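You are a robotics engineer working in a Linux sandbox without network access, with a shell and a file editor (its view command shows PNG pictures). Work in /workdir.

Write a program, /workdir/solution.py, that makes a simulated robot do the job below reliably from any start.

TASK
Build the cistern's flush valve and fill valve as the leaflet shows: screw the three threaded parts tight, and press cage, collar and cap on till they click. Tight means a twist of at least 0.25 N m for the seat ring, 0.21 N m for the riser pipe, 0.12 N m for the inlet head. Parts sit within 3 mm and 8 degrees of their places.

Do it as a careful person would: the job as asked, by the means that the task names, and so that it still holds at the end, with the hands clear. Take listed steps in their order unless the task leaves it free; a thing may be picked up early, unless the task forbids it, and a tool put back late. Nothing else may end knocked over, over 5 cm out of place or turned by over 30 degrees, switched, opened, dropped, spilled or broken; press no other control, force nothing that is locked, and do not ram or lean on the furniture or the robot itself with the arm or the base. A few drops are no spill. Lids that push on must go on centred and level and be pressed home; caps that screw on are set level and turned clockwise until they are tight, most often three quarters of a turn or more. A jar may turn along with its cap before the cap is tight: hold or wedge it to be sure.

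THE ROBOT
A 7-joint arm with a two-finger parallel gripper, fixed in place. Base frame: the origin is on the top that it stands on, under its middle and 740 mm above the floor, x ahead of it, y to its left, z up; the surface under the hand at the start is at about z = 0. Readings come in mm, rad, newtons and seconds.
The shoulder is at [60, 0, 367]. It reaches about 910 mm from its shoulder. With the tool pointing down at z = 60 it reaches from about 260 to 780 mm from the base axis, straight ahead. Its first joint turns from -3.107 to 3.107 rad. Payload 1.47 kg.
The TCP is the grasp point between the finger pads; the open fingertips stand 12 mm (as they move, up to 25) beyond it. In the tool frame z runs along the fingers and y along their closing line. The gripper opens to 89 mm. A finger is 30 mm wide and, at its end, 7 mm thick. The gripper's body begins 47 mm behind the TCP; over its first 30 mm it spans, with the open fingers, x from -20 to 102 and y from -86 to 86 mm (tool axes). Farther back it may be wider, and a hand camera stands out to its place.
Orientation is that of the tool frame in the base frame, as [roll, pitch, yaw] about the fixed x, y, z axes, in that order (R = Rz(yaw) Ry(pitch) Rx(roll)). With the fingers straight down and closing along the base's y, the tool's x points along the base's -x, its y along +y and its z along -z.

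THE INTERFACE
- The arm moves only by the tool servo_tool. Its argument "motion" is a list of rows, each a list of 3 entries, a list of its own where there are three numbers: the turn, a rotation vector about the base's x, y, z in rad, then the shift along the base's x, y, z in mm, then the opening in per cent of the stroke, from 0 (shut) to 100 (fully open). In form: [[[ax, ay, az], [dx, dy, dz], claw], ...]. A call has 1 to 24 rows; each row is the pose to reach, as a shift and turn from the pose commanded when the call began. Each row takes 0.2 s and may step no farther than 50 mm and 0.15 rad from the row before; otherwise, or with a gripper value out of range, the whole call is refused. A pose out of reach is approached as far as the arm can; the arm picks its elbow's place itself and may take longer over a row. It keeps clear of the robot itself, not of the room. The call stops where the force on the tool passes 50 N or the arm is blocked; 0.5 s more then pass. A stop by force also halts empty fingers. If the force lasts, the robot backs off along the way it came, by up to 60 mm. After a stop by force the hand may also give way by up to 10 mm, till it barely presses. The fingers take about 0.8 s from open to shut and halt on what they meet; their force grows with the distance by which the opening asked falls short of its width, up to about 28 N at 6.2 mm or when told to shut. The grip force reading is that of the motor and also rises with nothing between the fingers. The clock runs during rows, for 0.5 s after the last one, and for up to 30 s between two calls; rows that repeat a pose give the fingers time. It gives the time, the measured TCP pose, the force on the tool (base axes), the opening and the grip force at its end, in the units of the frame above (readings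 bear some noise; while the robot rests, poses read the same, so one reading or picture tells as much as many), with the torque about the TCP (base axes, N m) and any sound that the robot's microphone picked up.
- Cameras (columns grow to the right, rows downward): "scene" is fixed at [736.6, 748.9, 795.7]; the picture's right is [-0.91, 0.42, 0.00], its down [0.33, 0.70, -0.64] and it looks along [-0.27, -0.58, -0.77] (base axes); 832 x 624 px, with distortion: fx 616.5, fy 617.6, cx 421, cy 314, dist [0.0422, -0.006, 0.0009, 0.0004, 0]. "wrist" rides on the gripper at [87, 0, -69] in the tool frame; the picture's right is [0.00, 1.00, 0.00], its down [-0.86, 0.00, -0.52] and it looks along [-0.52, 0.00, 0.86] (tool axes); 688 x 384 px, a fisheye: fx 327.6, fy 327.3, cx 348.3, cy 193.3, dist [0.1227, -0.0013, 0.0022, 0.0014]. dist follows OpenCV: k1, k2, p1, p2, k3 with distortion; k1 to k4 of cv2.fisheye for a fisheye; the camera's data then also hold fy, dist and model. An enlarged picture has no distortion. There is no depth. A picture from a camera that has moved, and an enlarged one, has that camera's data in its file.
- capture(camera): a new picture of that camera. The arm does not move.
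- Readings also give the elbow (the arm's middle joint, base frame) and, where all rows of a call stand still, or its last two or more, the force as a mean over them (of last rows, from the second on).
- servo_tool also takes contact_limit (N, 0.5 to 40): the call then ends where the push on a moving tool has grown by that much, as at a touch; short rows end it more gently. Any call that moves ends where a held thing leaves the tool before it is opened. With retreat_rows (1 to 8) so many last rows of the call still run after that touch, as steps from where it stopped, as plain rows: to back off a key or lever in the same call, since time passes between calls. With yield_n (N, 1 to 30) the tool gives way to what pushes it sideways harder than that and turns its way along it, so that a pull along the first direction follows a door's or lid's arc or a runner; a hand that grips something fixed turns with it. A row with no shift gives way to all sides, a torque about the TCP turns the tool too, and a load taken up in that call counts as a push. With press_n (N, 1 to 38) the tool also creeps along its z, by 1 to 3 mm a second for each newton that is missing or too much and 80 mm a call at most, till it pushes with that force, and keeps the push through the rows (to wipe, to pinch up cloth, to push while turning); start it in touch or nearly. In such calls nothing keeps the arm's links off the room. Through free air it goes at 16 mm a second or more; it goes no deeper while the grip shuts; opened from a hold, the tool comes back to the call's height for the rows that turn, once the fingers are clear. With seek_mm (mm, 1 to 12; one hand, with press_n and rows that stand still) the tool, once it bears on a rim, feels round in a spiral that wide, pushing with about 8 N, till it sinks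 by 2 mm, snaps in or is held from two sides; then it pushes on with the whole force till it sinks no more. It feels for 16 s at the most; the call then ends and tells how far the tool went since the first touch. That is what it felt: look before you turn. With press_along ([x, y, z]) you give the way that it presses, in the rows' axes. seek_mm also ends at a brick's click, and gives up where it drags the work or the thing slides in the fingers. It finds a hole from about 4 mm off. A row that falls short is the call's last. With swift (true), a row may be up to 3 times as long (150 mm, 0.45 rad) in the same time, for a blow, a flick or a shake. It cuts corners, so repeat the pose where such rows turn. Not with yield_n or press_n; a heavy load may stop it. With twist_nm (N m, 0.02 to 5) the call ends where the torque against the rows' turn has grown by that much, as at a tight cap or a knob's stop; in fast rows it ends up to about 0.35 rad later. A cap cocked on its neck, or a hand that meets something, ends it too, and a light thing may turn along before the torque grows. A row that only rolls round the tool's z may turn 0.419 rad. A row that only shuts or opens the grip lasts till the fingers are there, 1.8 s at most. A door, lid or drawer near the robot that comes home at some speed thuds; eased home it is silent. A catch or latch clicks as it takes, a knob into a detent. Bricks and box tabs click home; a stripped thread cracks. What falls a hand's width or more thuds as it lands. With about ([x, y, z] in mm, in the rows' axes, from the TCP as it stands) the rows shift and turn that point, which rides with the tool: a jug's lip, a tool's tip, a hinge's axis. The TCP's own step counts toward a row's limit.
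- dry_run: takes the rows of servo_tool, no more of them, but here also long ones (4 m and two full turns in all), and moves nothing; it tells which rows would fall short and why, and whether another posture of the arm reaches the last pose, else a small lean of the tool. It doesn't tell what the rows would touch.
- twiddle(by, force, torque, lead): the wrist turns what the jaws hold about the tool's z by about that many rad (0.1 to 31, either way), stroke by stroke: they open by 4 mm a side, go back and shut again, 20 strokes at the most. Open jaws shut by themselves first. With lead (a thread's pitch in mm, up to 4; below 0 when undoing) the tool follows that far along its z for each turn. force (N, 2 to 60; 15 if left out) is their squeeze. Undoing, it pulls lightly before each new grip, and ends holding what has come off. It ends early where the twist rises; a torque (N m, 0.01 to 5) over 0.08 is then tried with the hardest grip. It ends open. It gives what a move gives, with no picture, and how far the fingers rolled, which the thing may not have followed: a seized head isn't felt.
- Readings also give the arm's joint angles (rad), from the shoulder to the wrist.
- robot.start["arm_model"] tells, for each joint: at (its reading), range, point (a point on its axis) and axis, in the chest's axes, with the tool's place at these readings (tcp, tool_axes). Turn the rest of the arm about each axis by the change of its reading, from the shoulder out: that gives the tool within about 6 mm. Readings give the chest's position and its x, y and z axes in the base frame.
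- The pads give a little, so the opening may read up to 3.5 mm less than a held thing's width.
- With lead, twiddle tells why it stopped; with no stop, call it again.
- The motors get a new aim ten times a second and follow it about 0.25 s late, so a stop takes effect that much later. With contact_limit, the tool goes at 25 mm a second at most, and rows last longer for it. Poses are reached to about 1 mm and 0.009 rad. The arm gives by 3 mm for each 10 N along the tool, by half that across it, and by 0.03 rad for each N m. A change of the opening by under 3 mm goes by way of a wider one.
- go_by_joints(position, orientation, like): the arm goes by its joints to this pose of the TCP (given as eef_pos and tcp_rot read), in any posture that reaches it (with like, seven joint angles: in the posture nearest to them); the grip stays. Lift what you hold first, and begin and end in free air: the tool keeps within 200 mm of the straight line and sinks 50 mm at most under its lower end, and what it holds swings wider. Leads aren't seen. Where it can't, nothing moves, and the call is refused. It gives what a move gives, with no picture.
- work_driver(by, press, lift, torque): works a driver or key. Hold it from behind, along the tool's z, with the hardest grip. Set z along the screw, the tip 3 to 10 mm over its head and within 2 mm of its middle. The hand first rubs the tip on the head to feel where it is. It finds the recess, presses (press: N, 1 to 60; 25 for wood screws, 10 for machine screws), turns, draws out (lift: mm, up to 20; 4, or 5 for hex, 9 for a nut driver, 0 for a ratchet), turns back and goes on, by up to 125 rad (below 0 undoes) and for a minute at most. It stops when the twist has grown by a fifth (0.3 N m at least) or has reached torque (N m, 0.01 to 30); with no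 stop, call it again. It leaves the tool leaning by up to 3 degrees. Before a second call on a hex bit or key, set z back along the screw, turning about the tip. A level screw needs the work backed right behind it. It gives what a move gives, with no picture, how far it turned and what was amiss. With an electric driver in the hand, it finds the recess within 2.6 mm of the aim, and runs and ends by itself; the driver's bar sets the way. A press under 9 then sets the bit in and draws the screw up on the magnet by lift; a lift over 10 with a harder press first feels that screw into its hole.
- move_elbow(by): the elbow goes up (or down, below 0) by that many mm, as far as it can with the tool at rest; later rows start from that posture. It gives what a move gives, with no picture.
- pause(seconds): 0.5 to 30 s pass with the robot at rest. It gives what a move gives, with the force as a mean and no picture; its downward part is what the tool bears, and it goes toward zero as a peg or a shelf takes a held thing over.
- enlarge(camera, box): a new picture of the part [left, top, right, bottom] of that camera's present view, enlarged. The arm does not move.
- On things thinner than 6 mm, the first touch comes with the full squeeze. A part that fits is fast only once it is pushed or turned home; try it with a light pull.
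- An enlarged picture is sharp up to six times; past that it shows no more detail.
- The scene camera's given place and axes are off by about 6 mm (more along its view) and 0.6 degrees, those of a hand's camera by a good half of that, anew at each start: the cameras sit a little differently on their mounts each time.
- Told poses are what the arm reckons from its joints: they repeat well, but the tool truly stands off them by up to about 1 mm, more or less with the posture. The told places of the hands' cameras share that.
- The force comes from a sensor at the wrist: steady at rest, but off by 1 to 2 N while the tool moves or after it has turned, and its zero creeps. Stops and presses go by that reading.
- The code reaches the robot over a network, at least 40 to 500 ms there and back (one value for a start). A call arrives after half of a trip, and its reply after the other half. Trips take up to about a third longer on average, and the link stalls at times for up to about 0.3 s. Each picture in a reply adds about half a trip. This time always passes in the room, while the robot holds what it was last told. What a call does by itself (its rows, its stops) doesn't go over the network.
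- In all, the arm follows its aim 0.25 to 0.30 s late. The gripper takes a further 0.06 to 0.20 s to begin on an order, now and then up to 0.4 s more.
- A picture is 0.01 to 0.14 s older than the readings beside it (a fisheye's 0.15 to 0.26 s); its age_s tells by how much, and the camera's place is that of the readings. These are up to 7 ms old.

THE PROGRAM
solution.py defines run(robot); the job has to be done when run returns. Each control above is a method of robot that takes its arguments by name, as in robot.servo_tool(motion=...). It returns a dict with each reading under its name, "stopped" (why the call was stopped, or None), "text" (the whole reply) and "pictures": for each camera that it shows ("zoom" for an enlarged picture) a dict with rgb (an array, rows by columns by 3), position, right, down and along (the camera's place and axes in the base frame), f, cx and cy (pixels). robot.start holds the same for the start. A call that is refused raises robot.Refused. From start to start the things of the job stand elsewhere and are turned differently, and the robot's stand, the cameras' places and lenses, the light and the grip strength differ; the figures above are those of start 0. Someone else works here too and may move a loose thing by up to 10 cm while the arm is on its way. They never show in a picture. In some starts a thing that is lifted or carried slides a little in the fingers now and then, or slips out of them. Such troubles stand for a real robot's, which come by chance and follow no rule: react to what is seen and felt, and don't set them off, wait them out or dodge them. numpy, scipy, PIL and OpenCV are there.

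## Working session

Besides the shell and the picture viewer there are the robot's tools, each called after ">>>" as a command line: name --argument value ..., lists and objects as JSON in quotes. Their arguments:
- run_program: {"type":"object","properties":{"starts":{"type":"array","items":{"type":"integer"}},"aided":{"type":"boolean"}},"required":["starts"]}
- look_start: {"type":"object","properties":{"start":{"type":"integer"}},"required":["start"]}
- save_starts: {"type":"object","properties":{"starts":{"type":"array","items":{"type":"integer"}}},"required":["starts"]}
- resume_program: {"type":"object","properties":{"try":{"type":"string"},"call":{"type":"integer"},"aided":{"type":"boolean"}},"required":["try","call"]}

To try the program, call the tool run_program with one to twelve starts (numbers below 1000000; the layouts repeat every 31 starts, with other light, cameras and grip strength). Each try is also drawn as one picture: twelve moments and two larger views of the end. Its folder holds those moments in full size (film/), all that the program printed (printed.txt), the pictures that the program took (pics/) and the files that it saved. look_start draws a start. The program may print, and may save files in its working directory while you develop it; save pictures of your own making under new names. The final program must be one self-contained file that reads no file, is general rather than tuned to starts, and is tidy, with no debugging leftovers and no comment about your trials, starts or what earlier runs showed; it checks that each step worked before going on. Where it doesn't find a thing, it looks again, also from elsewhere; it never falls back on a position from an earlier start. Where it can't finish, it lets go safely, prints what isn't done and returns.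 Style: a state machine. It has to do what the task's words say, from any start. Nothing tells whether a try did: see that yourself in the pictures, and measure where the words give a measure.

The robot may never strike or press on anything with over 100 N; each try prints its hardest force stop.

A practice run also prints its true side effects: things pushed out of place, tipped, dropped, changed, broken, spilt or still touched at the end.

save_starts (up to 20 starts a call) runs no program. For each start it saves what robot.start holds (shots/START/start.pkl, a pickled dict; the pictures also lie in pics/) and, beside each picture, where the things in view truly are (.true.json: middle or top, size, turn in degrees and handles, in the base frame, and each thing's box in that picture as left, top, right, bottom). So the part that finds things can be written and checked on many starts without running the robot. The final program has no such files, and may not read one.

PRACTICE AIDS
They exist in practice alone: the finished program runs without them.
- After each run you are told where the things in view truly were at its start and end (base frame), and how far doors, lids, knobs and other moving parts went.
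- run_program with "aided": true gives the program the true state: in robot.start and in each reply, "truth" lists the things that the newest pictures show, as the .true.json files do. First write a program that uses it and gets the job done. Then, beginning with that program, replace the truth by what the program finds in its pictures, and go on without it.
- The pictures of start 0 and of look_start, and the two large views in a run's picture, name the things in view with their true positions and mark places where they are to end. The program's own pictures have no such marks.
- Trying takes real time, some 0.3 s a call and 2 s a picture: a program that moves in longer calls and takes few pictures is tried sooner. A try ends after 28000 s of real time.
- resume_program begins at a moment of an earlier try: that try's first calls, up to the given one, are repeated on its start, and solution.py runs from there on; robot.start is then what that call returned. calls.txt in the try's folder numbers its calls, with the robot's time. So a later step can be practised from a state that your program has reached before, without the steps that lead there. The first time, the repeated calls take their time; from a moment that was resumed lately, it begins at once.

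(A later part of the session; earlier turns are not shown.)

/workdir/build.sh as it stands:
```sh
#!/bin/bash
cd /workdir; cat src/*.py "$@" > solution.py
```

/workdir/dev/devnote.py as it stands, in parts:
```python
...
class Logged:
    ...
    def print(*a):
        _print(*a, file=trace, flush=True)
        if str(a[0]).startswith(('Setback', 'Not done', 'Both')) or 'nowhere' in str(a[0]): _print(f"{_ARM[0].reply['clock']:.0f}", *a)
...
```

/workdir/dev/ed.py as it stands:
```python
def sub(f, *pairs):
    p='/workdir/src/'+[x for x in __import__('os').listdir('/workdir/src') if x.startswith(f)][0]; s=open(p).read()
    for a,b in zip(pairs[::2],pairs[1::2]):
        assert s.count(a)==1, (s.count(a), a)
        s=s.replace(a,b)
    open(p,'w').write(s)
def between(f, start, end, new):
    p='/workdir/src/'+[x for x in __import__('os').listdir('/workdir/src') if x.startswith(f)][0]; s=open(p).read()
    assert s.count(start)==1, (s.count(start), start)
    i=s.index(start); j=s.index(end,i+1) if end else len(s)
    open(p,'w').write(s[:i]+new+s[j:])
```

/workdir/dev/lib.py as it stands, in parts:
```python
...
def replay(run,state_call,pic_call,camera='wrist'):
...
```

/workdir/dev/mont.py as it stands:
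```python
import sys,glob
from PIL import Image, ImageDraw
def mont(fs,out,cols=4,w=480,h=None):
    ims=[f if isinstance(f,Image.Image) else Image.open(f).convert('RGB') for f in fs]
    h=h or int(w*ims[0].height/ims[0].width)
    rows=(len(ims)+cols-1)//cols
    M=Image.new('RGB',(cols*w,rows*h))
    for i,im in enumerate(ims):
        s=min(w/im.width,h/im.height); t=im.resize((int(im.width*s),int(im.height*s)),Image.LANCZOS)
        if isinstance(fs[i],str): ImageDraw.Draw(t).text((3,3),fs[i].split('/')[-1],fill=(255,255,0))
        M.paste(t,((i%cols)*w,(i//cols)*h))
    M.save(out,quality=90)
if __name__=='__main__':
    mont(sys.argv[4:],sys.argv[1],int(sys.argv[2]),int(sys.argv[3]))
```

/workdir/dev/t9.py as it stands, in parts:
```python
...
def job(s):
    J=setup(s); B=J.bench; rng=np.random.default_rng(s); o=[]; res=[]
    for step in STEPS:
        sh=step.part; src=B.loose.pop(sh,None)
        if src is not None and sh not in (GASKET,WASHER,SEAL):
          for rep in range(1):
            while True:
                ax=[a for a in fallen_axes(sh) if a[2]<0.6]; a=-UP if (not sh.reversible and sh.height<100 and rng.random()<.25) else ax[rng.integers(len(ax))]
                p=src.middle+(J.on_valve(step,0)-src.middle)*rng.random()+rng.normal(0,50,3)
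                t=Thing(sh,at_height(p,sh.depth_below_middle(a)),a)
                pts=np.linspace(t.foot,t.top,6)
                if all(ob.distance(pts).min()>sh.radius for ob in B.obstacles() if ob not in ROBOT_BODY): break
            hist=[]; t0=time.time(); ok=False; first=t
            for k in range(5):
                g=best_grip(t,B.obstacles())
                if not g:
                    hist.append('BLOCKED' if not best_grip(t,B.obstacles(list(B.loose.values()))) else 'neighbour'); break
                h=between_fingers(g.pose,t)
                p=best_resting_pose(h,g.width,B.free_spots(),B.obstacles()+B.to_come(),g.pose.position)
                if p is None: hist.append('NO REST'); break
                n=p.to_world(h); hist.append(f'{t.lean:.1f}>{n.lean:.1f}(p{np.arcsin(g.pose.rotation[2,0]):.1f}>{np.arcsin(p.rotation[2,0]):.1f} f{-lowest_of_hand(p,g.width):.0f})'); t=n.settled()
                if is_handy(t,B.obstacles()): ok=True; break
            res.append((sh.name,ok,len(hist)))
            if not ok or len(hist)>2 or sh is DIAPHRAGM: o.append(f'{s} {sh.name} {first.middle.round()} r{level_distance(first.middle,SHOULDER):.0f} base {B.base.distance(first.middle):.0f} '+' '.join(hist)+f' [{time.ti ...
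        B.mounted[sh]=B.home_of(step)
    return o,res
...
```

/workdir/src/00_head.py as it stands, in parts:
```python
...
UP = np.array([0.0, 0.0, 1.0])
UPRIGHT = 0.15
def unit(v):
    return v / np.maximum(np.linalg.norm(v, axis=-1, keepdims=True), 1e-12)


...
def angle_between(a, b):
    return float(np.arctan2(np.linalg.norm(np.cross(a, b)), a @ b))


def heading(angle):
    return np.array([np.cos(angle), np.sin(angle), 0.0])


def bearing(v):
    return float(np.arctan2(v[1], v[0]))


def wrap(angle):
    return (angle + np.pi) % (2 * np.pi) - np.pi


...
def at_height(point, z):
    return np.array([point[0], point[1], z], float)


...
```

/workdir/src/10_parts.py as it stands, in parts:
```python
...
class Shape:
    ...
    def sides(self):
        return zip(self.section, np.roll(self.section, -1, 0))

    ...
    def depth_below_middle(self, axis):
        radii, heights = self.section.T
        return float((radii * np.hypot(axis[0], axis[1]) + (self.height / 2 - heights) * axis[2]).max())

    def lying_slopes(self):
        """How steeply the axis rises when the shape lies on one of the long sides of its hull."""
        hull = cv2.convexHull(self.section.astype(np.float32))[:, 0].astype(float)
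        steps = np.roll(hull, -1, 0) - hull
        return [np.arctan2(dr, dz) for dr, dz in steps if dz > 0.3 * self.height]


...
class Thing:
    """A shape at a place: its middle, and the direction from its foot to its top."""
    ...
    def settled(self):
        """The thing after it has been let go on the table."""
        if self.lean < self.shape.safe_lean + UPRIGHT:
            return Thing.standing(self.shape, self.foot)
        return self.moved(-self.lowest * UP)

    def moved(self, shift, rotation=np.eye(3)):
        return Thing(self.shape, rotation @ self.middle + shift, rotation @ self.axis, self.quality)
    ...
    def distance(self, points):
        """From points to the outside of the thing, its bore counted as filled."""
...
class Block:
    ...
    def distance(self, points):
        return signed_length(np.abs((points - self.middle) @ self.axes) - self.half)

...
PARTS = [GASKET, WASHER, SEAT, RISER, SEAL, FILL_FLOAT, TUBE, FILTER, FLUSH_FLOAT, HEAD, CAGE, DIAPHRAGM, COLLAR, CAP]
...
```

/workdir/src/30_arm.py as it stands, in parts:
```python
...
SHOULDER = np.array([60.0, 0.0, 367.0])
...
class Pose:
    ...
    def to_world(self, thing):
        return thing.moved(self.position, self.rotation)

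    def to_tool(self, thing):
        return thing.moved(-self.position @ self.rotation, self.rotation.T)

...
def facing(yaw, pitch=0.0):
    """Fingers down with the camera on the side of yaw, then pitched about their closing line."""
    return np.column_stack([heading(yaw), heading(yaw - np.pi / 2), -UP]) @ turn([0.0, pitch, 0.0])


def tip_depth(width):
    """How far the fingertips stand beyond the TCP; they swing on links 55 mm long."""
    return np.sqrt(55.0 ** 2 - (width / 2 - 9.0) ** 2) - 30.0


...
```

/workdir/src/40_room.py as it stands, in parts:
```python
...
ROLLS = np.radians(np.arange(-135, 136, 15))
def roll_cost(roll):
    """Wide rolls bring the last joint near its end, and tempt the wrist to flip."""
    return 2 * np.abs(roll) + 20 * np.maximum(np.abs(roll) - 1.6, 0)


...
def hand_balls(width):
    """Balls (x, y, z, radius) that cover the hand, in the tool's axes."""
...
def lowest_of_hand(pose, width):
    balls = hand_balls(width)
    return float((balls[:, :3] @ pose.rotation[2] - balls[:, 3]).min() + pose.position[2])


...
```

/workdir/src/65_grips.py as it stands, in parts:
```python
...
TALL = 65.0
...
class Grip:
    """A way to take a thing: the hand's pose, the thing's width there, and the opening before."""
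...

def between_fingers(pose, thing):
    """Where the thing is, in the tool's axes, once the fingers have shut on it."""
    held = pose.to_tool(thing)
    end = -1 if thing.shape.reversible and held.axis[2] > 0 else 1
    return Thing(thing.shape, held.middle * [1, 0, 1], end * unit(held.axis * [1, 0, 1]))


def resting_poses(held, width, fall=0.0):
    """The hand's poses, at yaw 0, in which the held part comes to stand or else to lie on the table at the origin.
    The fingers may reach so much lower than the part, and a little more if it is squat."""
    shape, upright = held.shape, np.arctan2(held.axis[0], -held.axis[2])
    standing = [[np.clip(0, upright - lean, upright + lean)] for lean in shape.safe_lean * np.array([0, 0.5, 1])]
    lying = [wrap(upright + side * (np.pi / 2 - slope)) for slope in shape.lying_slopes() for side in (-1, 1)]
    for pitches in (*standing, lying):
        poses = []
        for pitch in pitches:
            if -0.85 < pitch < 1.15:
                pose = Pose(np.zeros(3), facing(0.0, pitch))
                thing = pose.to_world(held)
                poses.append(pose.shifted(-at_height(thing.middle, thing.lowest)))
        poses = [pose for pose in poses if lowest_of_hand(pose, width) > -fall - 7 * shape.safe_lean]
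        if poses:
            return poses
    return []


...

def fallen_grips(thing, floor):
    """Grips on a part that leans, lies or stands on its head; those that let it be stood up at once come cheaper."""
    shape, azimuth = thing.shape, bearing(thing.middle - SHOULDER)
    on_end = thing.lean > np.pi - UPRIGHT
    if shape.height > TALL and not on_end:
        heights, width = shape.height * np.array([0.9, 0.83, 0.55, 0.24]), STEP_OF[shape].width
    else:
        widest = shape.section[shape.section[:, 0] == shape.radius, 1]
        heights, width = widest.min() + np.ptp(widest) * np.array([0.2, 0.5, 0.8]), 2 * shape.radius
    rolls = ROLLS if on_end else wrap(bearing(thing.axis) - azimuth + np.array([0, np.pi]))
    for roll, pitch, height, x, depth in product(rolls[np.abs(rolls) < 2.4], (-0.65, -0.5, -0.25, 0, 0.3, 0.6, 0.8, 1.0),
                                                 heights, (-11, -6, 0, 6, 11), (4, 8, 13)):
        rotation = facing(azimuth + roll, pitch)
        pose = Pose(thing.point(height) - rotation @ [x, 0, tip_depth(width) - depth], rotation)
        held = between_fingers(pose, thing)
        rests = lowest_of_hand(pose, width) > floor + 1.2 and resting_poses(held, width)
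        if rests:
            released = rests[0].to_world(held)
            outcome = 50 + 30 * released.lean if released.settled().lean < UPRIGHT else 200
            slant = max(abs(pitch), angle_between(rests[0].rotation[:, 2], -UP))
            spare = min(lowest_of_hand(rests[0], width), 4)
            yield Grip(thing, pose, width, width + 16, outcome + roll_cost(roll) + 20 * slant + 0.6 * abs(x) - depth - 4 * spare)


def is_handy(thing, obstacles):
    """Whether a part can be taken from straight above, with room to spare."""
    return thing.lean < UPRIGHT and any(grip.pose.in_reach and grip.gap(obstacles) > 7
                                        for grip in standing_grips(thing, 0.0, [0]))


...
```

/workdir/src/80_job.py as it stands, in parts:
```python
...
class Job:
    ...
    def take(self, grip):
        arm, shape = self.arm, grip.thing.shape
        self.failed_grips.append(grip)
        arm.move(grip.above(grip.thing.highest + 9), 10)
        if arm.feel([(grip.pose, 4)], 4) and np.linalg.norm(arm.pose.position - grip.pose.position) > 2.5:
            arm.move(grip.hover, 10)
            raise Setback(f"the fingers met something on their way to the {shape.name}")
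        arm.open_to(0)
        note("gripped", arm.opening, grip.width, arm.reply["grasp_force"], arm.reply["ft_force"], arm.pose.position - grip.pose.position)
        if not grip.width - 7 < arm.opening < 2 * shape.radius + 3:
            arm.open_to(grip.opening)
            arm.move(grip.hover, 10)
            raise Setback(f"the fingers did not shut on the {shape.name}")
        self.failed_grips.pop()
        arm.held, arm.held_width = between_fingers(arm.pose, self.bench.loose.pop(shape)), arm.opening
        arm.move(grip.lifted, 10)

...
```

```bash
cd /workdir/dev; python3 - <<'E'
from ed import *
between('65', 'def fallen_grips', 'def is_handy', '''def fallen_holds(thing):
    """Where the fingers can shut on a fallen part, as (roll, point, width): across a flank, or end to end."""
    shape, along = thing.shape, bearing(thing.axis) - bearing(thing.middle - SHOULDER)
    rolls = ROLLS[::2] if thing.lean > np.pi - UPRIGHT else wrap(along + np.array([0, np.pi]))
    for (r, z), (next_r, next_z) in shape.sides():
        if r == next_r and next_z - z > 3.5:
            heights = np.linspace(z, next_z, 4 + int((next_z - z) / 16))[1:-1]
            yield from ((roll, thing.point(height), 2 * r) for roll, height in product(rolls, heights))
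    if shape.height < TALL and abs(thing.axis[2]) < 0.7:
        yield from ((wrap(along + side * np.pi / 2), thing.middle, shape.height) for side in (-1, 1))


def fallen_grips(thing, floor):
    """Grips on a part that leans, lies or stands on its head; those that let it be stood up at once come cheaper."""
    azimuth, holds = bearing(thing.middle - SHOULDER), [hold for hold in fallen_holds(thing) if abs(hold[0]) < 2.4]
    for (roll, point, width), pitch in product(holds, (-0.65, -0.5, -0.25, 0, 0.3, 0.6, 0.8, 1.0)):
        rotation = facing(azimuth + roll, pitch)
        for x, depth in product((-11, -6, 0, 6, 11), (4, 8, 13)):
            pose = Pose(point - rotation @ [x, 0, tip_depth(width) - depth], rotation)
            held = between_fingers(pose, thing)
            rests = lowest_of_hand(pose, width) > floor + 1.2 and fits_fingers(held, width) and resting_poses(held, width)
            if rests:
                released = rests[0].to_world(held)
                outcome = 50 + 30 * released.lean if released.settled().lean < UPRIGHT else 200
                slant = max(abs(pitch), angle_between(rests[0].rotation[:, 2], -UP))
                spare = min(lowest_of_hand(rests[0], width), 4)
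                cost = outcome + roll_cost(roll) + 20 * slant + 0.6 * abs(x) - depth - 4 * spare
                yield Grip(thing, pose, width, width + 16, cost)


''')
between('65', 'def between_fingers', 'def resting_poses', '''def between_fingers(pose, thing):
    """Where the thing is, in the tool's axes, once the fingers have shut on it."""
    held = pose.to_tool(thing)
    end = -1 if thing.shape.reversible and held.axis[2] > 0 else 1
    kept = [0, 1, 0] if abs(held.axis[1]) > 0.6 else [1, 0, 1]
    return Thing(thing.shape, held.middle * [1, 0, 1], end * unit(held.axis * kept))


def fits_fingers(held, width):
    balls = hand_balls(width)
    return (held.distance(balls[:, :3]) - balls[:, 3]).min() > -0.5


''')
sub('65', '''    shape, upright = held.shape, np.arctan2(held.axis[0], -held.axis[2])
''', '''    shape, upright = held.shape, np.arctan2(held.axis[0], 0.001 - held.axis[2]) * (abs(held.axis[1]) < 0.6)
''')
sub('65', 'np.arctan2(held.axis[0], 0.001 - held.axis[2]) * (abs(held.axis[1]) < 0.6)', 'np.arctan2(held.axis[0], -held.axis[2]) if abs(held.axis[1]) < 0.6 else 0.0')
sub('10', '''        return self.moved(-self.lowest * UP)

    def moved''', '''        slope = min(self.shape.lying_slopes(), key=lambda angle: abs(np.sin(angle) - self.axis[2]))
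        axis = np.cos(slope) * heading(bearing(self.axis)) + np.sin(slope) * UP
        return Thing(self.shape, at_height(self.middle, self.shape.depth_below_middle(axis)), axis)

    def moved''')
E
sed -i "s/or sh is DIAPHRAGM:/:/" t9.py; python3 -c "
from lib import *
for s in PARTS: print(s.name, np.round(s.lying_slopes(),2), round(s.safe_lean,2))"; time python3 t9.py
```

```text
outlet gasket [0.] 1.08
inlet washer [0.] 0.96
seat ring [ 0.   -0.35] 0.81
riser pipe [-0.07] 0.0
flush seal [0.] 1.05
fill float [0.] 0.48
overflow tube [-0.05] 0.0
inlet filter [0.15] 0.0
flush float [0.] 0.63
inlet head [0.] 0.52
guide cage [0.] 0.15
diaphragm [-0.63] 0.86
overflow collar [0.25 0.  ] 0.47
head cap [0.] 0.64
2 diaphragm [373.  84.   9.] r324 base 23 BLOCKED [1s]
3 diaphragm [282.  18.   9.] r223 base 24 BLOCKED [0s]
11 inlet filter [469.  51.   8.] r412 base 12 BLOCKED [0s]
13 diaphragm [287.  13.   9.] r227 base 23 BLOCKED [0s]
17 overflow tube [363. 355.  16.] r467 base 29 neighbour [2s]
17 guide cage [315. 734.  28.] r777 base 218 BLOCKED [1s]
20 flush float [ 694. -424.   20.] r762 base 228 BLOCKED [1s]
26 seat ring [872. 350.  27.] r884 base 351 BLOCKED [1s]
29 inlet filter [454. 155.   8.] r423 base 14 neighbour [0s]
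30 inlet filter [ 329. -347.    8.] r439 base 16 BLOCKED [0s]
330 of 340 Counter({1: 215, 2: 115})
real	4m32.079s
user	8m47.806s
sys	0m10.567s
```

```bash
cd /workdir/dev; python3 - <<'E'
from ed import *
sub('80', "< arm.opening < 2 * shape.radius + 3:", "< arm.opening < max(2 * shape.radius, grip.width) + 3:")
E
time python3 t3.py | cut -c1-150 | awk '/fetch/{printf "%s", " | " $2 " " $3 " " $4 " " $5 " p" $7; next} {printf "\n%s", $0}'
```

```text
0: stubs r 520 421 | inlet head r179 lean0.0 p-0.20 | diaphragm r171 lean0.0 pitch px | seat ring r759 lean0.0 p0.35
   inlet washer r272 pitch 0.00 x 0 False roll -0.3 gap 8  [4s]
1: stubs r 408 311 | guide cage r757 lean0.0 p0.35 | head cap r188 lean0.0 p-0.20
   inlet filter r251 pitch 0.00 x 8 False roll -1.6 gap 8  [5s]
2: stubs r 477 382 | flush seal r368 lean0.0 p0.00 | overflow tube r296 lean1.6 p-0.50
3: stubs r 389 283 | overflow tube r441 lean0.0 p0.00 | seat ring r715 lean0.0 p0.20
4: stubs r 408 311 | fill float r167 lean0.0 p-0.20 | inlet filter r167 lean0.0 p-0.20 | diaphragm r171 lean0.0 pitch px | guide cage r800 lean0.0 p0.50 | overflow collar r769 lean0.0 p0.35
5: stubs r 435 344 | overflow tube r246 lean0.0 p0.00 | head cap r155 lean0.0 p-0.20 | overflow collar r778 lean0.0 p0.50
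   diaphragm r311 pitch 0.00 x 0 False roll 0.5 gap 8  [4s]
6: stubs r 223 272 | overflow tube r235 lean0.0 p0.00 | overflow collar r143 lean0.0 p-0.35
7: stubs r 437 327 | inlet filter r274 lean0.0 p0.00 | flush seal r754 lean0.0 p0.35
8: stubs r 499 394 | overflow tube r445 lean0.0 p0.00 | inlet filter r313 lean0.0 p0.00 | outlet gasket r719 lean0.0 p0.20 | riser pipe r166 lean0.0 p-0.20 | flush float r769 lean0.0 p0.35
9: stubs r 476 379 | guide cage r484 lean0.0 p0.00 | overflow collar r757 lean0.0 p0.35 | inlet filter r430 lean1.4 p-0.50
10: stubs r 476 380 | guide cage r448 lean0.0 p0.00 | outlet gasket r788 lean0.0 p0.50 | overflow collar r819 lean0.0 p0.65
11: stubs r 454 352 | flush float r763 lean0.0 p0.35
12: stubs r 477 381 | guide cage r732 lean0.0 p0.20 | overflow collar r772 lean0.0 p0.35 | flush seal r749 lean0.0 p0.35
13: stubs r 408 311 | inlet washer r152 lean0.0 p-0.20 | overflow tube r355 lean1.6 p-0.65
14: stubs r 393 310 | guide cage r741 lean0.0 p0.20 | head cap r172 lean0.0 p-0.20 | seat ring r770 lean0.0 p0.35
15: stubs r 434 343 | guide cage r559 lean0.0 p0.00 | overflow collar r779 lean0.0 p0.50 | inlet washer r123 lean0.0 p-0.35
   inlet filter r245 pitch 0.00 x 8 False roll 0.8 gap 8  [3s]
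16: stubs r 499 395 | inlet washer r257 lean0.0 p0.00 | seat ring r744 lean0.0 p0.35 | overflow collar r781 lean0.0 p0.50
17: stubs r 506 405 | inlet washer r182 lean0.0 p-0.20 | flush seal r747 lean0.0 p0.35 | diaphragm r214 lean0.0 pitch px
18: stubs r 335 410 | overflow tube r391 lean0.0 p0.00 | flush seal r176 lean0.0 p-0.35 | overflow collar r268 lean0.0 p-0.35
19: stubs r 477 381 | guide cage r761 lean0.0 p0.35 | diaphragm r150 lean0.0 pitch px
20: stubs r 456 363 | overflow tube r543 lean0.0 p0.00 | flush seal r722 lean0.0 p0.20 | flush float r772 lean0.0 p0.35 | guide cage r823 lean0.0 p0.65
21: stubs r 410 311 | overflow tube r188 lean0.0 p0.00 | inlet filter r288 lean0.0 p0.00 | overflow collar r771 lean0.0 p0.35
22: stubs r 366 273 | guide cage r724 lean0.0 p0.20 | outlet gasket r747 lean0.0 p0.35 | seat ring r755 lean0.0 p0.35 | fill float r117 lean0.0 p-0.35
23: stubs r 432 344 | overflow collar r802 lean0.0 p0.50
24: stubs r 408 311 | head cap r163 lean0.0 p-0.20 | overflow collar r737 lean0.0 p0.20 | overflow tube r261 lean1.6 p0.00 | overflow tube r469 lean1.6 p-0.50
25: stubs r 546 439 | outlet gasket r743 lean0.0 p0.35 | overflow collar r829 lean0.0 p0.80
   flush seal BLOCKED | guide cage r683 lean0.0 p0.00 | flush seal r778 lean0.0 p0.50
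26: stubs r 476 381 | flush seal r725 lean0.0 p0.20 | seat ring r810 lean0.0 p0.65
27: stubs r 477 381 | overflow tube r513 lean0.0 p0.00 | seat ring r727 lean0.0 p0.20 | overflow collar r824 lean0.0 p0.80
28: stubs r 406 333 | overflow tube r338 lean0.0 p0.00 | flush float r793 lean0.0 p0.50 | inlet filter r253 lean1.4 p1.00
29: stubs r 434 343 | inlet filter r417 lean0.0 p0.00 | flush float r762 lean0.0 p0.35 | overflow tube r481 lean1.6 p-0.50
30: stubs r 406 334  [3s]
real	2m41.247s
user	4m57.029s
sys	0m11.566s
```

```bash
cd /workdir; ./build.sh dev/devnote.py; python3 dev/smoke.py
```

```text
UNDEFINED hook in run
unused globals: ['os', 'run']
unused methods: []
smoke OK, reached enlarge
```

>>> run_program --starts '[75,86,90,69,70,80,82,84,68,77,89,79]'

```text
start 75: the program ran to its end; ended at 1009 s after 545 calls; force stops 0; side effects: none; picture: runs/026_start75/film.png
truly, at the start (base frame, mm): outlet gasket middle [541.0, 18.0, 4.0], turned 140.0 degrees; flush seal middle [605.0, 215.0, 4.0], turned -149.0 degrees; overflow tube middle [148.0, -344.0, 16.0], turned -39.0 degrees; flush float middle [465.0, 365.0, 13.0], turned -130.0 degrees; inlet washer middle [192.0, 75.0, 4.0], turned -15.0 degrees; fill float middle [466.0, -25.0, 22.0], turned -123.0 degrees; inlet filter middle [253.0, -82.0, 15.0], turned 2.0 degrees; diaphragm middle [214.0, -353.0, 8.0], turned 2.0 degrees; seat ring middle [347.0, 212.0, 14.0], turned 26.0 degrees; guide cage middle [595.0, 422.0, 47.0], turned -6.0 degrees; overflow collar middle [629.0, 330.0, 14.0], turned 102.0 degrees; riser pipe middle [256.0, -183.0, 81.0], turned -125.0 degrees; inlet head middle [374.0, -197.0, 19.0], turned 73.0 degrees; head cap middle [372.0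, -81.0, 11.0], turned 170.0 degrees
truly, at the end (base frame, mm): outlet gasket middle [449.0, 124.0, 34.0], turned 154.0 degrees; flush seal middle [450.0, 124.0, 59.0], turned -158.0 degrees; overflow tube middle [449.0, 124.0, 128.0], turned 108.0 degrees; inlet washer middle [368.0, 43.0, 34.0], turned -38.0 degrees; fill float middle [367.0, 43.0, 116.0], turned -114.0 degrees; seat ring middle [449.0, 124.0, 52.0], turned 71.0 degrees; guide cage middle [449.0, 124.0, 103.0], turned -27.0 degrees; overflow collar middle [449.0, 124.0, 207.0], turned 89.0 degrees; riser pipe middle [368.0, 42.0, 105.0], turned -13.0 degrees; inlet head middle [368.0, 42.0, 176.0], turned 140.0 degrees; head cap middle [368.0, 42.0, 197.0], turned -168.0 degrees; peg block middle [256.0, -183.0, 20.0], turned -125.0 degrees
1009 Both valves are built.

start 86: the program ran to its end; ended at 1013 s after 604 calls; force stops 0; side effects: none; picture: runs/026_start86/film.png
truly, at the start (base frame, mm): outlet gasket middle [475.0, 343.0, 4.0], turned -48.0 degrees; flush seal middle [591.0, 160.0, 4.0], turned -162.0 degrees; overflow tube middle [297.0, -110.0, 23.0], turned 6.0 degrees; flush float middle [538.0, 48.0, 13.0], turned 46.0 degrees; inlet washer middle [286.0, 229.0, 4.0], turned -18.0 degrees; fill float middle [435.0, -44.0, 22.0], turned -128.0 degrees; inlet filter middle [78.0, -296.0, 15.0], turned 132.0 degrees; diaphragm middle [257.0, -255.0, 8.0], turned -10.0 degrees; seat ring middle [330.0, 286.0, 14.0], turned 43.0 degrees; guide cage middle [598.0, 322.0, 47.0], turned -140.0 degrees; overflow collar middle [617.0, 483.0, 14.0], turned 24.0 degrees; riser pipe middle [350.0, -163.0, 81.0], turned -145.0 degrees; inlet head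 middle [322.0, 178.0, 19.0], turned 122.0 degrees; head cap middle [221.0, 24.0, 11.0], turned 139.0 degrees; leaflet middle [705.0, -76.0, 133.0], turned -130.0 degrees; peg block middle [350.0, -163.0, 20.0], turned -145.0 degrees
truly, at the end (base frame, mm): outlet gasket middle [449.0, 124.0, 34.0], turned -70.0 degrees; flush seal middle [450.0, 124.0, 59.0], turned -162.0 degrees; overflow tube middle [450.0, 123.0, 128.0], turned 169.0 degrees; inlet washer middle [367.0, 42.0, 34.0], turned -57.0 degrees; fill float middle [368.0, 42.0, 116.0], turned -115.0 degrees; seat ring middle [449.0, 124.0, 52.0], turned 75.0 degrees; guide cage middle [449.0, 124.0, 103.0], turned -153.0 degrees; overflow collar middle [450.0, 123.0, 207.0], turned -13.0 degrees; riser pipe middle [368.0, 42.0, 105.0], turned -41.0 degrees; inlet head middle [368.0, 42.0, 176.0], turned 170.0 degrees; head cap middle [368.0, 42.0, 197.0], turned 139.0 degrees
156 Setback: a free move ended early (the arm fell short).
1013 Both valves are built.

start 90: the program ran to its end; ended at 1080 s after 627 calls; force stops 0; side effects: none; picture: runs/026_start90/film.png
truly, at the start (base frame, mm): outlet gasket middle [222.0, -421.0, 4.0], turned -74.0 degrees; flush seal middle [306.0, -165.0, 4.0], turned 173.0 degrees; overflow tube middle [352.0, -171.0, 75.0], turned -150.0 degrees; flush float middle [796.0, -294.0, 13.0], turned 108.0 degrees; inlet washer middle [155.0, -338.0, 4.0], turned -140.0 degrees; fill float middle [78.0, -476.0, 22.0], turned 23.0 degrees; inlet filter middle [196.0, -213.0, 7.0], turned 19.0 degrees; diaphragm middle [101.0, -257.0, 8.0], turned 130.0 degrees; seat ring middle [592.0, -208.0, 14.0], turned -121.0 degrees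; guide cage middle [631.0, -378.0, 47.0], turned 28.0 degrees; overflow collar middle [492.0, -248.0, 14.0], turned -111.0 degrees; riser pipe middle [-30.0, -264.0, 81.0], turned 165.0 degrees; inlet head middle [103.0, -193.0, 19.0], turned 4.0 degrees; head cap middle [-15.0, -365.0, 11.0], turned -18.0 degrees
truly, at the end (base frame, mm): outlet gasket middle [355.0, -280.0, 34.0], turned -49.0 degrees; flush seal middle [355.0, -280.0, 59.0], turned 166.0 degrees; overflow tube middle [356.0, -280.0, 128.0], turned -163.0 degrees; inlet washer middle [239.0, -280.0, 34.0], turned -126.0 degrees; fill float middle [240.0, -281.0, 116.0], turned 53.0 degrees; seat ring middle [355.0, -280.0, 52.0], turned -87.0 degrees; guide cage middle [355.0, -280.0, 103.0], turned 18.0 degrees; overflow collar middle [356.0, -280.0, 207.0], turned -125.0 degrees; riser pipe middle [240.0, -280.0, 105.0], turned -80.0 degrees; inlet head middle [240.0, -280.0, 176.0], turned 144.0 degrees; head cap middle [240.0, -280.0, 197.0], turned 26.0 degrees; peg block middle [-30.0, -264.0, 20.0], turned 165.0 degrees
1080 Both valves are built.

start 69: the program ran to its end; ended at 833 s after 565 calls; force stops 0; side effects: none; picture: runs/026_start69/film.png
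truly, at the start (base frame, mm): outlet gasket middle [567.0, 131.0, 4.0], turned -101.0 degrees; flush seal middle [684.0, 424.0, 4.0], turned 95.0 degrees; overflow tube middle [291.0, 238.0, 75.0], turned 137.0 degrees; flush float middle [543.0, 286.0, 13.0], turned -39.0 degrees; inlet washer middle [413.0, 21.0, 4.0], turned -116.0 degrees; fill float middle [192.0, 167.0, 22.0], turned 35.0 degrees; inlet filter middle [333.0, -20.0, 29.0], turned 167.0 degrees; diaphragm middle [231.0, 91.0, 8.0], turned -146.0 degrees; seat ring middle [546.0, 436.0, 14.0], turned -108.0 degrees; guide cage middle [331.0, 418.0, 47.0], turned 148.0 degrees; overflow collar middle [621.0, 302.0, 14.0], turned -81.0 degrees; riser pipe middle [272.0, -65.0, 81.0], turned -144.0 degrees; inlet head middle [452.0, -22.0, 19.0], turned 39.0 degrees; head cap middle [135.0, -317.0, 11.0], turned -81.0 degrees; leaflet middle [679.0, -30.0, 133.0], turned -126.0 degrees; peg block middle [272.0, -65.0, 20.0], turned -144.0 degrees
truly, at the end (base frame, mm): outlet gasket middle [450.0, 195.0, 34.0], turned -89.0 degrees; flush seal middle [449.0, 194.0, 59.0], turned 86.0 degrees; overflow tube middle [449.0, 194.0, 128.0], turned 118.0 degrees; inlet washer middle [369.0, 113.0, 34.0], turned -102.0 degrees; fill float middle [368.0, 113.0, 116.0], turned 4.0 degrees; seat ring middle [449.0, 194.0, 52.0], turned -66.0 degrees; guide cage middle [449.0, 194.0, 103.0], turned 118.0 degrees; overflow collar middle [449.0, 194.0, 207.0], turned -84.0 degrees; riser pipe middle [368.0, 113.0, 105.0], turned -44.0 degrees; inlet head middle [368.0, 113.0, 176.0], turned 137.0 degrees; head cap middle [368.0, 113.0, 197.0], turned 16.0 degrees; peg block middle [272.0, -65.0,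 20.0], turned -144.0 degrees
833 Both valves are built.

start 70: the program ran to its end; ended at 1060 s after 624 calls; force stops 0; side effects: none; picture: runs/026_start70/film.png
truly, at the start (base frame, mm): outlet gasket middle [566.0, 511.0, 4.0], turned 13.0 degrees; flush seal middle [687.0, 174.0, 4.0], turned -26.0 degrees; overflow tube middle [503.0, 37.0, 75.0], turned -104.0 degrees; flush float middle [675.0, 461.0, 13.0], turned 78.0 degrees; inlet washer middle [476.0, 287.0, 4.0], turned 13.0 degrees; fill float middle [308.0, 184.0, 22.0], turned -31.0 degrees; inlet filter middle [356.0, 101.0, 15.0], turned -172.0 degrees; diaphragm middle [274.0, -160.0, 8.0], turned -89.0 degrees; seat ring middle [679.0, 308.0, 14.0], turned 60.0 degrees; guide cage middle [608.0, 379.0, 47.0], turned 127.0 degrees; overflow collar middle [625.0, 66.0, 14.0], turned 144.0 degrees; riser pipe middle [224.0, -27.0, 81.0], turned -104.0 degrees; inlet head middle [351.0, -96.0, 19.0], turned 128.0 degrees; head cap middle [389.0, -8.0, 11.0], turned 163.0 degrees; peg block middle [224.0, -27.0, 20.0], turned -104.0 degrees
truly, at the end (base frame, mm): outlet gasket middle [520.0, 194.0, 34.0], turned 2.0 degrees; flush seal middle [519.0, 195.0, 59.0], turned -18.0 degrees; overflow tube middle [520.0, 195.0, 128.0], turned -86.0 degrees; inlet washer middle [439.0, 113.0, 34.0], turned -7.0 degrees; fill float middle [438.0, 113.0, 116.0], turned -54.0 degrees; seat ring middle [520.0, 194.0, 52.0], turned 152.0 degrees; guide cage middle [520.0, 194.0, 103.0], turned 115.0 degrees; overflow collar middle [520.0, 195.0, 207.0], turned 161.0 degrees; riser pipe middle [438.0, 113.0, 105.0], turned -13.0 degrees; inlet head middle [438.0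, 113.0, 176.0], turned -125.0 degrees; head cap middle [438.0, 113.0, 197.0], turned 174.0 degrees; peg block middle [224.0, -27.0, 20.0], turned -104.0 degrees
177 Setback: the outlet gasket slipped out of the fingers.
1060 Both valves are built.

start 80: the program ran to its end; ended at 878 s after 587 calls; force stops 0; side effects: none; picture: runs/026_start80/film.png
truly, at the start (base frame, mm): outlet gasket middle [338.0, 449.0, 4.0], turned 154.0 degrees; flush seal middle [170.0, 137.0, 4.0], turned -93.0 degrees; overflow tube middle [406.0, 182.0, 75.0], turned 62.0 degrees; flush float middle [291.0, 121.0, 13.0], turned 105.0 degrees; inlet washer middle [337.0, 192.0, 4.0], turned -30.0 degrees; fill float middle [580.0, 167.0, 22.0], turned -149.0 degrees; inlet filter middle [462.0, 364.0, 15.0], turned -134.0 degrees; diaphragm middle [467.0, 230.0, 8.0], turned -64.0 degrees; seat ring middle [20.0, 430.0, 14.0], turned 144.0 degrees; guide cage middle [16.0, 296.0, 47.0], turned 91.0 degrees; overflow collar middle [-62.0, 239.0, 14.0], turned -160.0 degrees; riser pipe middle [584.0, 376.0, 81.0], turned -9.0 degrees; inlet head middle [669.0, 263.0, 19.0], turned -95.0 degrees; head cap middle [376.0, 88.0, 11.0], turned 24.0 degrees; leaflet middle [254.0, 623.0, 133.0], turned -3.0 degrees
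truly, at the end (base frame, mm): outlet gasket middle [245.0, 280.0, 34.0], turned 153.0 degrees; flush seal middle [245.0, 280.0, 59.0], turned -41.0 degrees; overflow tube middle [244.0, 280.0, 128.0], turned 91.0 degrees; inlet washer middle [360.0, 281.0, 34.0], turned -22.0 degrees; fill float middle [360.0, 280.0, 116.0], turned -125.0 degrees; seat ring middle [245.0, 280.0, 52.0], turned 172.0 degrees; guide cage middle [245.0, 280.0, 103.0], turned 50.0 degrees; overflow collar middle [244.0, 280.0, 207.0], turned -176.0 degrees; riser pipe middle [360.0, 280.0, 105.0], turned 60.0 degrees; inlet head middle [360.0, 280.0, 176.0], turned -2.0 degrees; head cap middle [360.0, 280.0, 197.0], turned 52.0 degrees
878 Both valves are built.

start 82: the program did not end by itself; ended at 188 s after 146 calls; force stops 0; side effects: none; picture: runs/026_start82/film.png
truly, at the start (base frame, mm): outlet gasket middle [480.0, -110.0, 4.0], turned -114.0 degrees; flush seal middle [722.0, -288.0, 4.0], turned -65.0 degrees; overflow tube middle [510.0, -304.0, 75.0], turned 132.0 degrees; flush float middle [719.0, -402.0, 13.0], turned -162.0 degrees; inlet washer middle [217.0, -139.0, 4.0], turned 145.0 degrees; fill float middle [224.0, -380.0, 22.0], turned 165.0 degrees; inlet filter middle [226.0, -90.0, 15.0], turned -138.0 degrees; diaphragm middle [331.0, -113.0, 8.0], turned -6.0 degrees; seat ring middle [617.0, -356.0, 14.0], turned -1.0 degrees; guide cage middle [859.0, -196.0, 47.0], turned 127.0 degrees; overflow collar middle [724.0, -67.0, 14.0], turned 65.0 degrees; riser pipe middle [179.0, -298.0, 81.0], turned 176.0 degrees; inlet head middle [126.0, -226.0, 19.0], turned -78.0 degrees; head cap middle [41.0, -239.0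, 11.0], turned -89.0 degrees; leaflet middle [461.0, -535.0, 133.0], turned 177.0 degrees; peg block middle [179.0, -298.0, 20.0], turned 176.0 degrees
truly, at the end (base frame, mm): outlet gasket middle [480.0, -110.0, 4.0], turned -114.0 degrees; flush seal middle [640.0, -40.0, 4.0], turned -45.0 degrees; overflow tube middle [640.0, -181.0, 75.0], turned 149.0 degrees; flush float middle [540.0, -20.0, 13.0], turned -132.0 degrees; inlet washer middle [217.0, -139.0, 4.0], turned 145.0 degrees; inlet filter middle [226.0, -90.0, 15.0], turned -138.0 degrees; diaphragm middle [331.0, -113.0, 8.0], turned -6.0 degrees; seat ring middle [617.0, -356.0, 14.0], turned -1.0 degrees; guide cage middle [380.0, 21.0, 47.0], turned 114.0 degrees; overflow collar middle [724.0, -67.0, 14.0], turned 65.0 degrees; riser pipe middle [179.0, -298.0, 81.0], turned 176.0 degrees; inlet head middle [126.0, -226.0, 19.0], turned -78.0 degrees; head cap middle [41.0, -239.0, 11.0], turned -89.0 degrees; peg block middle [179.0, -298.0, 20.0], turned 176.0 degrees; leaflet middle [461.0, -535.0, 133.0], turned 177.0 degrees

start 84: the program ran to its end; ended at 1067 s after 676 calls; force stops 0; side effects: none; picture: runs/026_start84/film.png
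truly, at the start (base frame, mm): outlet gasket middle [667.0, 435.0, 4.0], turned 128.0 degrees; flush seal middle [295.0, 288.0, 4.0], turned 95.0 degrees; overflow tube middle [155.0, -291.0, 75.0], turned 64.0 degrees; flush float middle [509.0, 157.0, 13.0], turned -145.0 degrees; inlet washer middle [442.0, -96.0, 4.0], turned 149.0 degrees; fill float middle [176.0, -15.0, 22.0], turned 151.0 degrees; inlet filter middle [297.0, -98.0, 15.0], turned -24.0 degrees; diaphragm middle [368.0, -102.0, 8.0], turned 115.0 degrees; seat ring middle [725.0, 357.0, 14.0], turned 28.0 degrees; guide cage middle [743.0, 241.0, 47.0], turned -175.0 degrees; overflow collar middle [648.0, 89.0, 14.0], turned -172.0 degrees; riser pipe middle [205.0, -167.0, 81.0], turned -126.0 degrees; inlet head middle [256.0, 118.0, 19.0], turned 74.0 degrees; head cap middle [35.0, -220.0, 11.0], turned 155.0 degrees
truly, at the end (base frame, mm): outlet gasket middle [414.0, 88.0, 34.0], turned 106.0 degrees; overflow tube middle [414.0, 88.0, 128.0], turned 151.0 degrees; inlet washer middle [333.0, 7.0, 34.0], turned 165.0 degrees; fill float middle [332.0, 7.0, 116.0], turned 154.0 degrees; seat ring middle [414.0, 88.0, 52.0], turned 80.0 degrees; guide cage middle [414.0, 88.0, 103.0], turned 176.0 degrees; overflow collar middle [414.0, 88.0, 207.0], turned -165.0 degrees; riser pipe middle [332.0, 7.0, 105.0], turned -9.0 degrees; inlet head middle [332.0, 7.0, 176.0], turned 118.0 degrees; head cap middle [332.0, 7.0, 197.0], turned -168.0 degrees; peg block middle [205.0, -167.0, 20.0], turned -126.0 degrees
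119 Setback: the head cap is not where it was.
160 Setback: the fingers did not shut on the outlet gasket.
1024 Setback: the head cap did not go on.
1067 Both valves are built.

start 68: the program did not end by itself; ended at 169 s after 94 calls; force stops 0; side effects: none; picture: runs/026_start68/film.png
truly, at the start (base frame, mm): outlet gasket middle [458.0, 214.0, 4.0], turned -33.0 degrees; flush seal middle [238.0, 318.0, 4.0], turned 141.0 degrees; overflow tube middle [182.0, -201.0, 75.0], turned -171.0 degrees; flush float middle [349.0, 318.0, 13.0], turned -49.0 degrees; inlet washer middle [105.0, -234.0, 4.0], turned 61.0 degrees; fill float middle [253.0, -325.0, 22.0], turned 86.0 degrees; inlet filter middle [227.0, -261.0, 15.0], turned -68.0 degrees; diaphragm middle [420.0, -528.0, 8.0], turned -1.0 degrees; seat ring middle [504.0, 321.0, 14.0], turned 157.0 degrees; guide cage middle [268.0, 118.0, 47.0], turned -94.0 degrees; overflow collar middle [180.0, 77.0, 14.0], turned 180.0 degrees; riser pipe middle [328.0, -343.0, 81.0], turned -95.0 degrees; inlet head middle [498.0, -457.0, 19.0], turned 106.0 degrees; head cap middle [416.0, -177.0, 11.0], turned 6.0 degrees; leaflet middle [581.0, -88.0, 133.0], turned -98.0 degrees
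truly, at the end (base frame, mm): outlet gasket middle [458.0, 214.0, 4.0], turned -33.0 degrees; flush seal middle [238.0, 318.0, 4.0], turned 141.0 degrees; overflow tube middle [101.0, -379.0, 75.0], turned 164.0 degrees; flush float middle [349.0, 318.0, 13.0], turned -49.0 degrees; fill float middle [253.0, -325.0, 22.0], turned 86.0 degrees; inlet filter middle [227.0, -261.0, 15.0], turned -68.0 degrees; seat ring middle [504.0, 321.0, 14.0], turned 157.0 degrees; guide cage middle [268.0, 118.0, 47.0], turned -94.0 degrees; overflow collar middle [180.0, 77.0, 14.0], turned 180.0 degrees; riser pipe middle [328.0, -343.0, 81.0], turned -95.0 degrees; inlet head middle [498.0, -457.0, 19.0], turned 106.0 degrees; head cap middle [416.0, -177.0, 11.0], turned 6.0 degrees; leaflet middle [581.0, -88.0, 133.0], turned -98.0 degrees; peg block middle [328.0, -343.0, 20.0], turned -95.0 degrees

start 77: the program ran to its end; ended at 831 s after 575 calls; force stops 0; side effects: none; picture: runs/026_start77/film.png
truly, at the start (base frame, mm): outlet gasket middle [497.0, -76.0, 4.0], turned -147.0 degrees; flush seal middle [626.0, 284.0, 4.0], turned 27.0 degrees; overflow tube middle [289.0, 93.0, 75.0], turned -65.0 degrees; flush float middle [681.0, 94.0, 13.0], turned 69.0 degrees; inlet washer middle [174.0, -47.0, 4.0], turned -170.0 degrees; fill float middle [307.0, -73.0, 22.0], turned 40.0 degrees; inlet filter middle [311.0, -3.0, 15.0], turned 53.0 degrees; diaphragm middle [418.0, -201.0, 8.0], turned -107.0 degrees; seat ring middle [514.0, 265.0, 14.0], turned -40.0 degrees; guide cage middle [593.0, 170.0, 47.0], turned 144.0 degrees; overflow collar middle [797.0, 252.0, 14.0], turned -72.0 degrees; riser pipe middle [304.0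, -205.0, 81.0], turned -135.0 degrees; inlet head middle [182.0, -216.0, 19.0], turned -128.0 degrees; head cap middle [120.0, -386.0, 11.0], turned -115.0 degrees; peg block middle [304.0, -205.0, 20.0], turned -135.0 degrees; leaflet middle [729.0, -164.0, 133.0], turned -134.0 degrees
truly, at the end (base frame, mm): outlet gasket middle [485.0, 88.0, 34.0], turned -125.0 degrees; overflow tube middle [485.0, 88.0, 128.0], turned -76.0 degrees; inlet washer middle [404.0, 7.0, 34.0], turned -178.0 degrees; fill float middle [402.0, 7.0, 116.0], turned 55.0 degrees; seat ring middle [484.0, 88.0, 52.0], turned 13.0 degrees; guide cage middle [484.0, 88.0, 103.0], turned 138.0 degrees; overflow collar middle [485.0, 88.0, 207.0], turned -79.0 degrees; riser pipe middle [403.0, 7.0, 105.0], turned -33.0 degrees; inlet head middle [403.0, 7.0, 176.0], turned 6.0 degrees; head cap middle [403.0, 7.0, 197.0], turned -93.0 degrees; peg block middle [304.0, -205.0, 20.0], turned -135.0 degrees
800 Setback: the head cap did not go on.
831 Both valves are built.

start 89: the program ran to its end; ended at 873 s after 590 calls; force stops 0; side effects: none; picture: runs/026_start89/film.png
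truly, at the start (base frame, mm): outlet gasket middle [423.0, 262.0, 4.0], turned -146.0 degrees; flush seal middle [511.0, 314.0, 4.0], turned 81.0 degrees; overflow tube middle [571.0, 44.0, 75.0], turned -144.0 degrees; flush float middle [634.0, 81.0, 13.0], turned -159.0 degrees; inlet washer middle [504.0, -84.0, 4.0], turned 95.0 degrees; fill float middle [341.0, -30.0, 22.0], turned 10.0 degrees; inlet filter middle [387.0, -225.0, 15.0], turned 11.0 degrees; diaphragm middle [304.0, 102.0, 8.0], turned 71.0 degrees; seat ring middle [668.0, 399.0, 14.0], turned 143.0 degrees; guide cage middle [620.0, 230.0, 47.0], turned 14.0 degrees; overflow collar middle [850.0, 234.0, 14.0], turned -101.0 degrees; riser pipe middle [343.0, -178.0, 81.0], turned -138.0 degrees; inlet head middle [404.0, -303.0, 19.0], turned -47.0 degrees; head cap middle [175.0, -176.0, 11.0], turned 7.0 degrees; leaflet middle [631.0, -169.0, 133.0], turned -135.0 degrees; peg block middle [343.0, -178.0, 20.0], turned -138.0 degrees
truly, at the end (base frame, mm): outlet gasket middle [520.0, 124.0, 34.0], turned -167.0 degrees; overflow tube middle [520.0, 124.0, 128.0], turned -134.0 degrees; inlet washer middle [439.0, 42.0, 34.0], turned 111.0 degrees; fill float middle [438.0, 42.0, 116.0], turned 21.0 degrees; seat ring middle [520.0, 124.0, 52.0], turned -174.0 degrees; guide cage middle [520.0, 124.0, 103.0], turned 7.0 degrees; overflow collar middle [520.0, 124.0, 207.0], turned -103.0 degrees; riser pipe middle [438.0, 42.0, 105.0], turned -37.0 degrees; inlet head middle [438.0, 42.0, 176.0], turned 165.0 degrees; head cap middle [439.0, 43.0, 198.0], turned 70.0 degrees; peg block middle [343.0, -178.0, 20.0], turned -138.0 degrees
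873 Both valves are built.

start 79: the program ran to its end; ended at 982 s after 580 calls; force stops 0; side effects: none; picture: runs/026_start79/film.png
truly, at the start (base frame, mm): outlet gasket middle [145.0, 465.0, 4.0], turned 50.0 degrees; flush seal middle [368.0, 681.0, 4.0], turned 153.0 degrees; overflow tube middle [397.0, 241.0, 75.0], turned -50.0 degrees; flush float middle [418.0, 432.0, 13.0], turned -150.0 degrees; inlet washer middle [233.0, 57.0, 4.0], turned -61.0 degrees; fill float middle [88.0, 273.0, 22.0], turned 85.0 degrees; inlet filter middle [446.0, 94.0, 15.0], turned 21.0 degrees; diaphragm middle [155.0, 192.0, 8.0], turned 8.0 degrees; seat ring middle [173.0, 679.0, 14.0], turned 78.0 degrees; guide cage middle [307.0, 602.0, 47.0], turned -85.0 degrees; overflow collar middle [37.0, 497.0, 14.0], turned -136.0 degrees; riser pipe middle [344.0, 111.0, 81.0], turned -54.0 degrees; inlet head middle [433.0, 320.0, 19.0], turned 139.0 degrees; head cap middle [447.0, -25.0, 11.0], turned 165.0 degrees; peg block middle [344.0, 111.0, 20.0], turned -54.0 degrees; leaflet middle [597.0, 422.0, 133.0], turned -88.0 degrees
truly, at the end (base frame, mm): outlet gasket middle [280.0, 456.0, 34.0], turned 35.0 degrees; flush seal middle [280.0, 455.0, 59.0], turned 124.0 degrees; overflow tube middle [280.0, 455.0, 128.0], turned -22.0 degrees; inlet washer middle [280.0, 340.0, 34.0], turned -6.0 degrees; fill float middle [280.0, 340.0, 116.0], turned 57.0 degrees; seat ring middle [280.0, 455.0, 52.0], turned 129.0 degrees; guide cage middle [280.0, 455.0, 103.0], turned -88.0 degrees; overflow collar middle [280.0, 455.0, 207.0], turned -165.0 degrees; riser pipe middle [280.0, 340.0, 105.0], turned 47.0 degrees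; inlet head middle [280.0, 340.0, 176.0], turned -130.0 degrees; head cap middle [280.0, 340.0, 197.0], turned -134.0 degrees; peg block middle [344.0, 111.0, 20.0], turned -54.0 degrees
982 Both valves are built.
```

```bash
cd /workdir; for s in 82 68; do echo == $s; cat runs/026_start$s/printed.txt; tail -8 runs/026_start$s/trace.txt | cut -c1-200; tail -2 runs/026_start$s/log.txt | cut -c1-500; tail -3 runs/026_start$s/calls.txt | cut -c1-300; done; grep "=====" runs/026_start79/trace.txt | tail -1
```

```text
== 82
 184.2 refresh overflow tube None 
 184.2 refresh flush seal (0.89, [0.712 0.572 0.000]) 
 184.2 refresh flush float (0.91, [0.630 0.606 0.000]) 
 184.2 refresh guide cage (0.88, [0.648 0.693 0.000]) 
 184.2 grip ([434.47 -0.26 22.73 -0.52 0 0], 0.00, 0.00, False, 22.28, 73, -18.15) 
 187.4 refresh outlet gasket (0.84, [-0.013 -0.005 0.000]) 
 187.4 refresh diaphragm (0.00, [-0.034 -0.009 0.000]) 
 187.4 refresh overflow tube None 
145 pause {'seconds': 0.5} -> clock: 187.4 | eef_pos: [480.2, -108.8, 65.7] | tcp_rot: [3.14, 0.0, -0.78] | ft_force: [0.1, -0.6, -0.2] | mean force: [0.06, -0.49, -0.14] | wrist_torque: [0.1, 0.02, 0.0] | opening: 73.0 | grasp_force: 0.0 | joint angles: [-0.129, 0.442, -0.106, 2.365, 0.133, 0.34, 0.429] | elbow: [230.0, -27.9, 610.1]
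146 capture {'camera': 'wrist'} -> 
144 186.4 s servo_tool
145 187.4 s pause
146 187.8 s capture
== 68
 158.9 ===== PICK outlet gasket head cap call 85 real 577 cpu 90
 158.9 grip ([393.58 -0.48 27.78 -2.34 0 0], 0.00, -8.00, False, 4.79, 57, 35.88) 
 165.0 refresh riser pipe None 
 165.0 refresh fill float None 
 165.0 refresh inlet filter None 
 165.0 refresh head cap (0.84, [-0.238 0.738 0.000]) 
 165.0 grip ([393.03 -0.48 27.78 -2.34 0 0], 0.00, -8.00, False, 5.12, 57, 26.89) 
 168.7 refresh riser pipe None 
93 pause {'seconds': 0.5} -> clock: 168.7 | eef_pos: [409.1, -180.8, 69.4] | tcp_rot: [-3.141, 0.004, -2.824] | ft_force: [0.0, -0.5, 0.8] | mean force: [-0.08, -0.49, 0.83] | wrist_torque: [0.06, -0.11, -0.03] | opening: 56.8 | grasp_force: 0.0 | joint angles: [-0.593, 0.349, 0.094, 2.519, -0.108, 0.276, 2.424] | elbow: [187.1, -78.9, 624.0]
94 capture {'camera': 'wrist'} -> 
92 167.5 s servo_tool
93 168.7 s pause
94 168.8 s capture
 977.9 ===== FINISH () head cap call 578 real 1471 cpu 117
```

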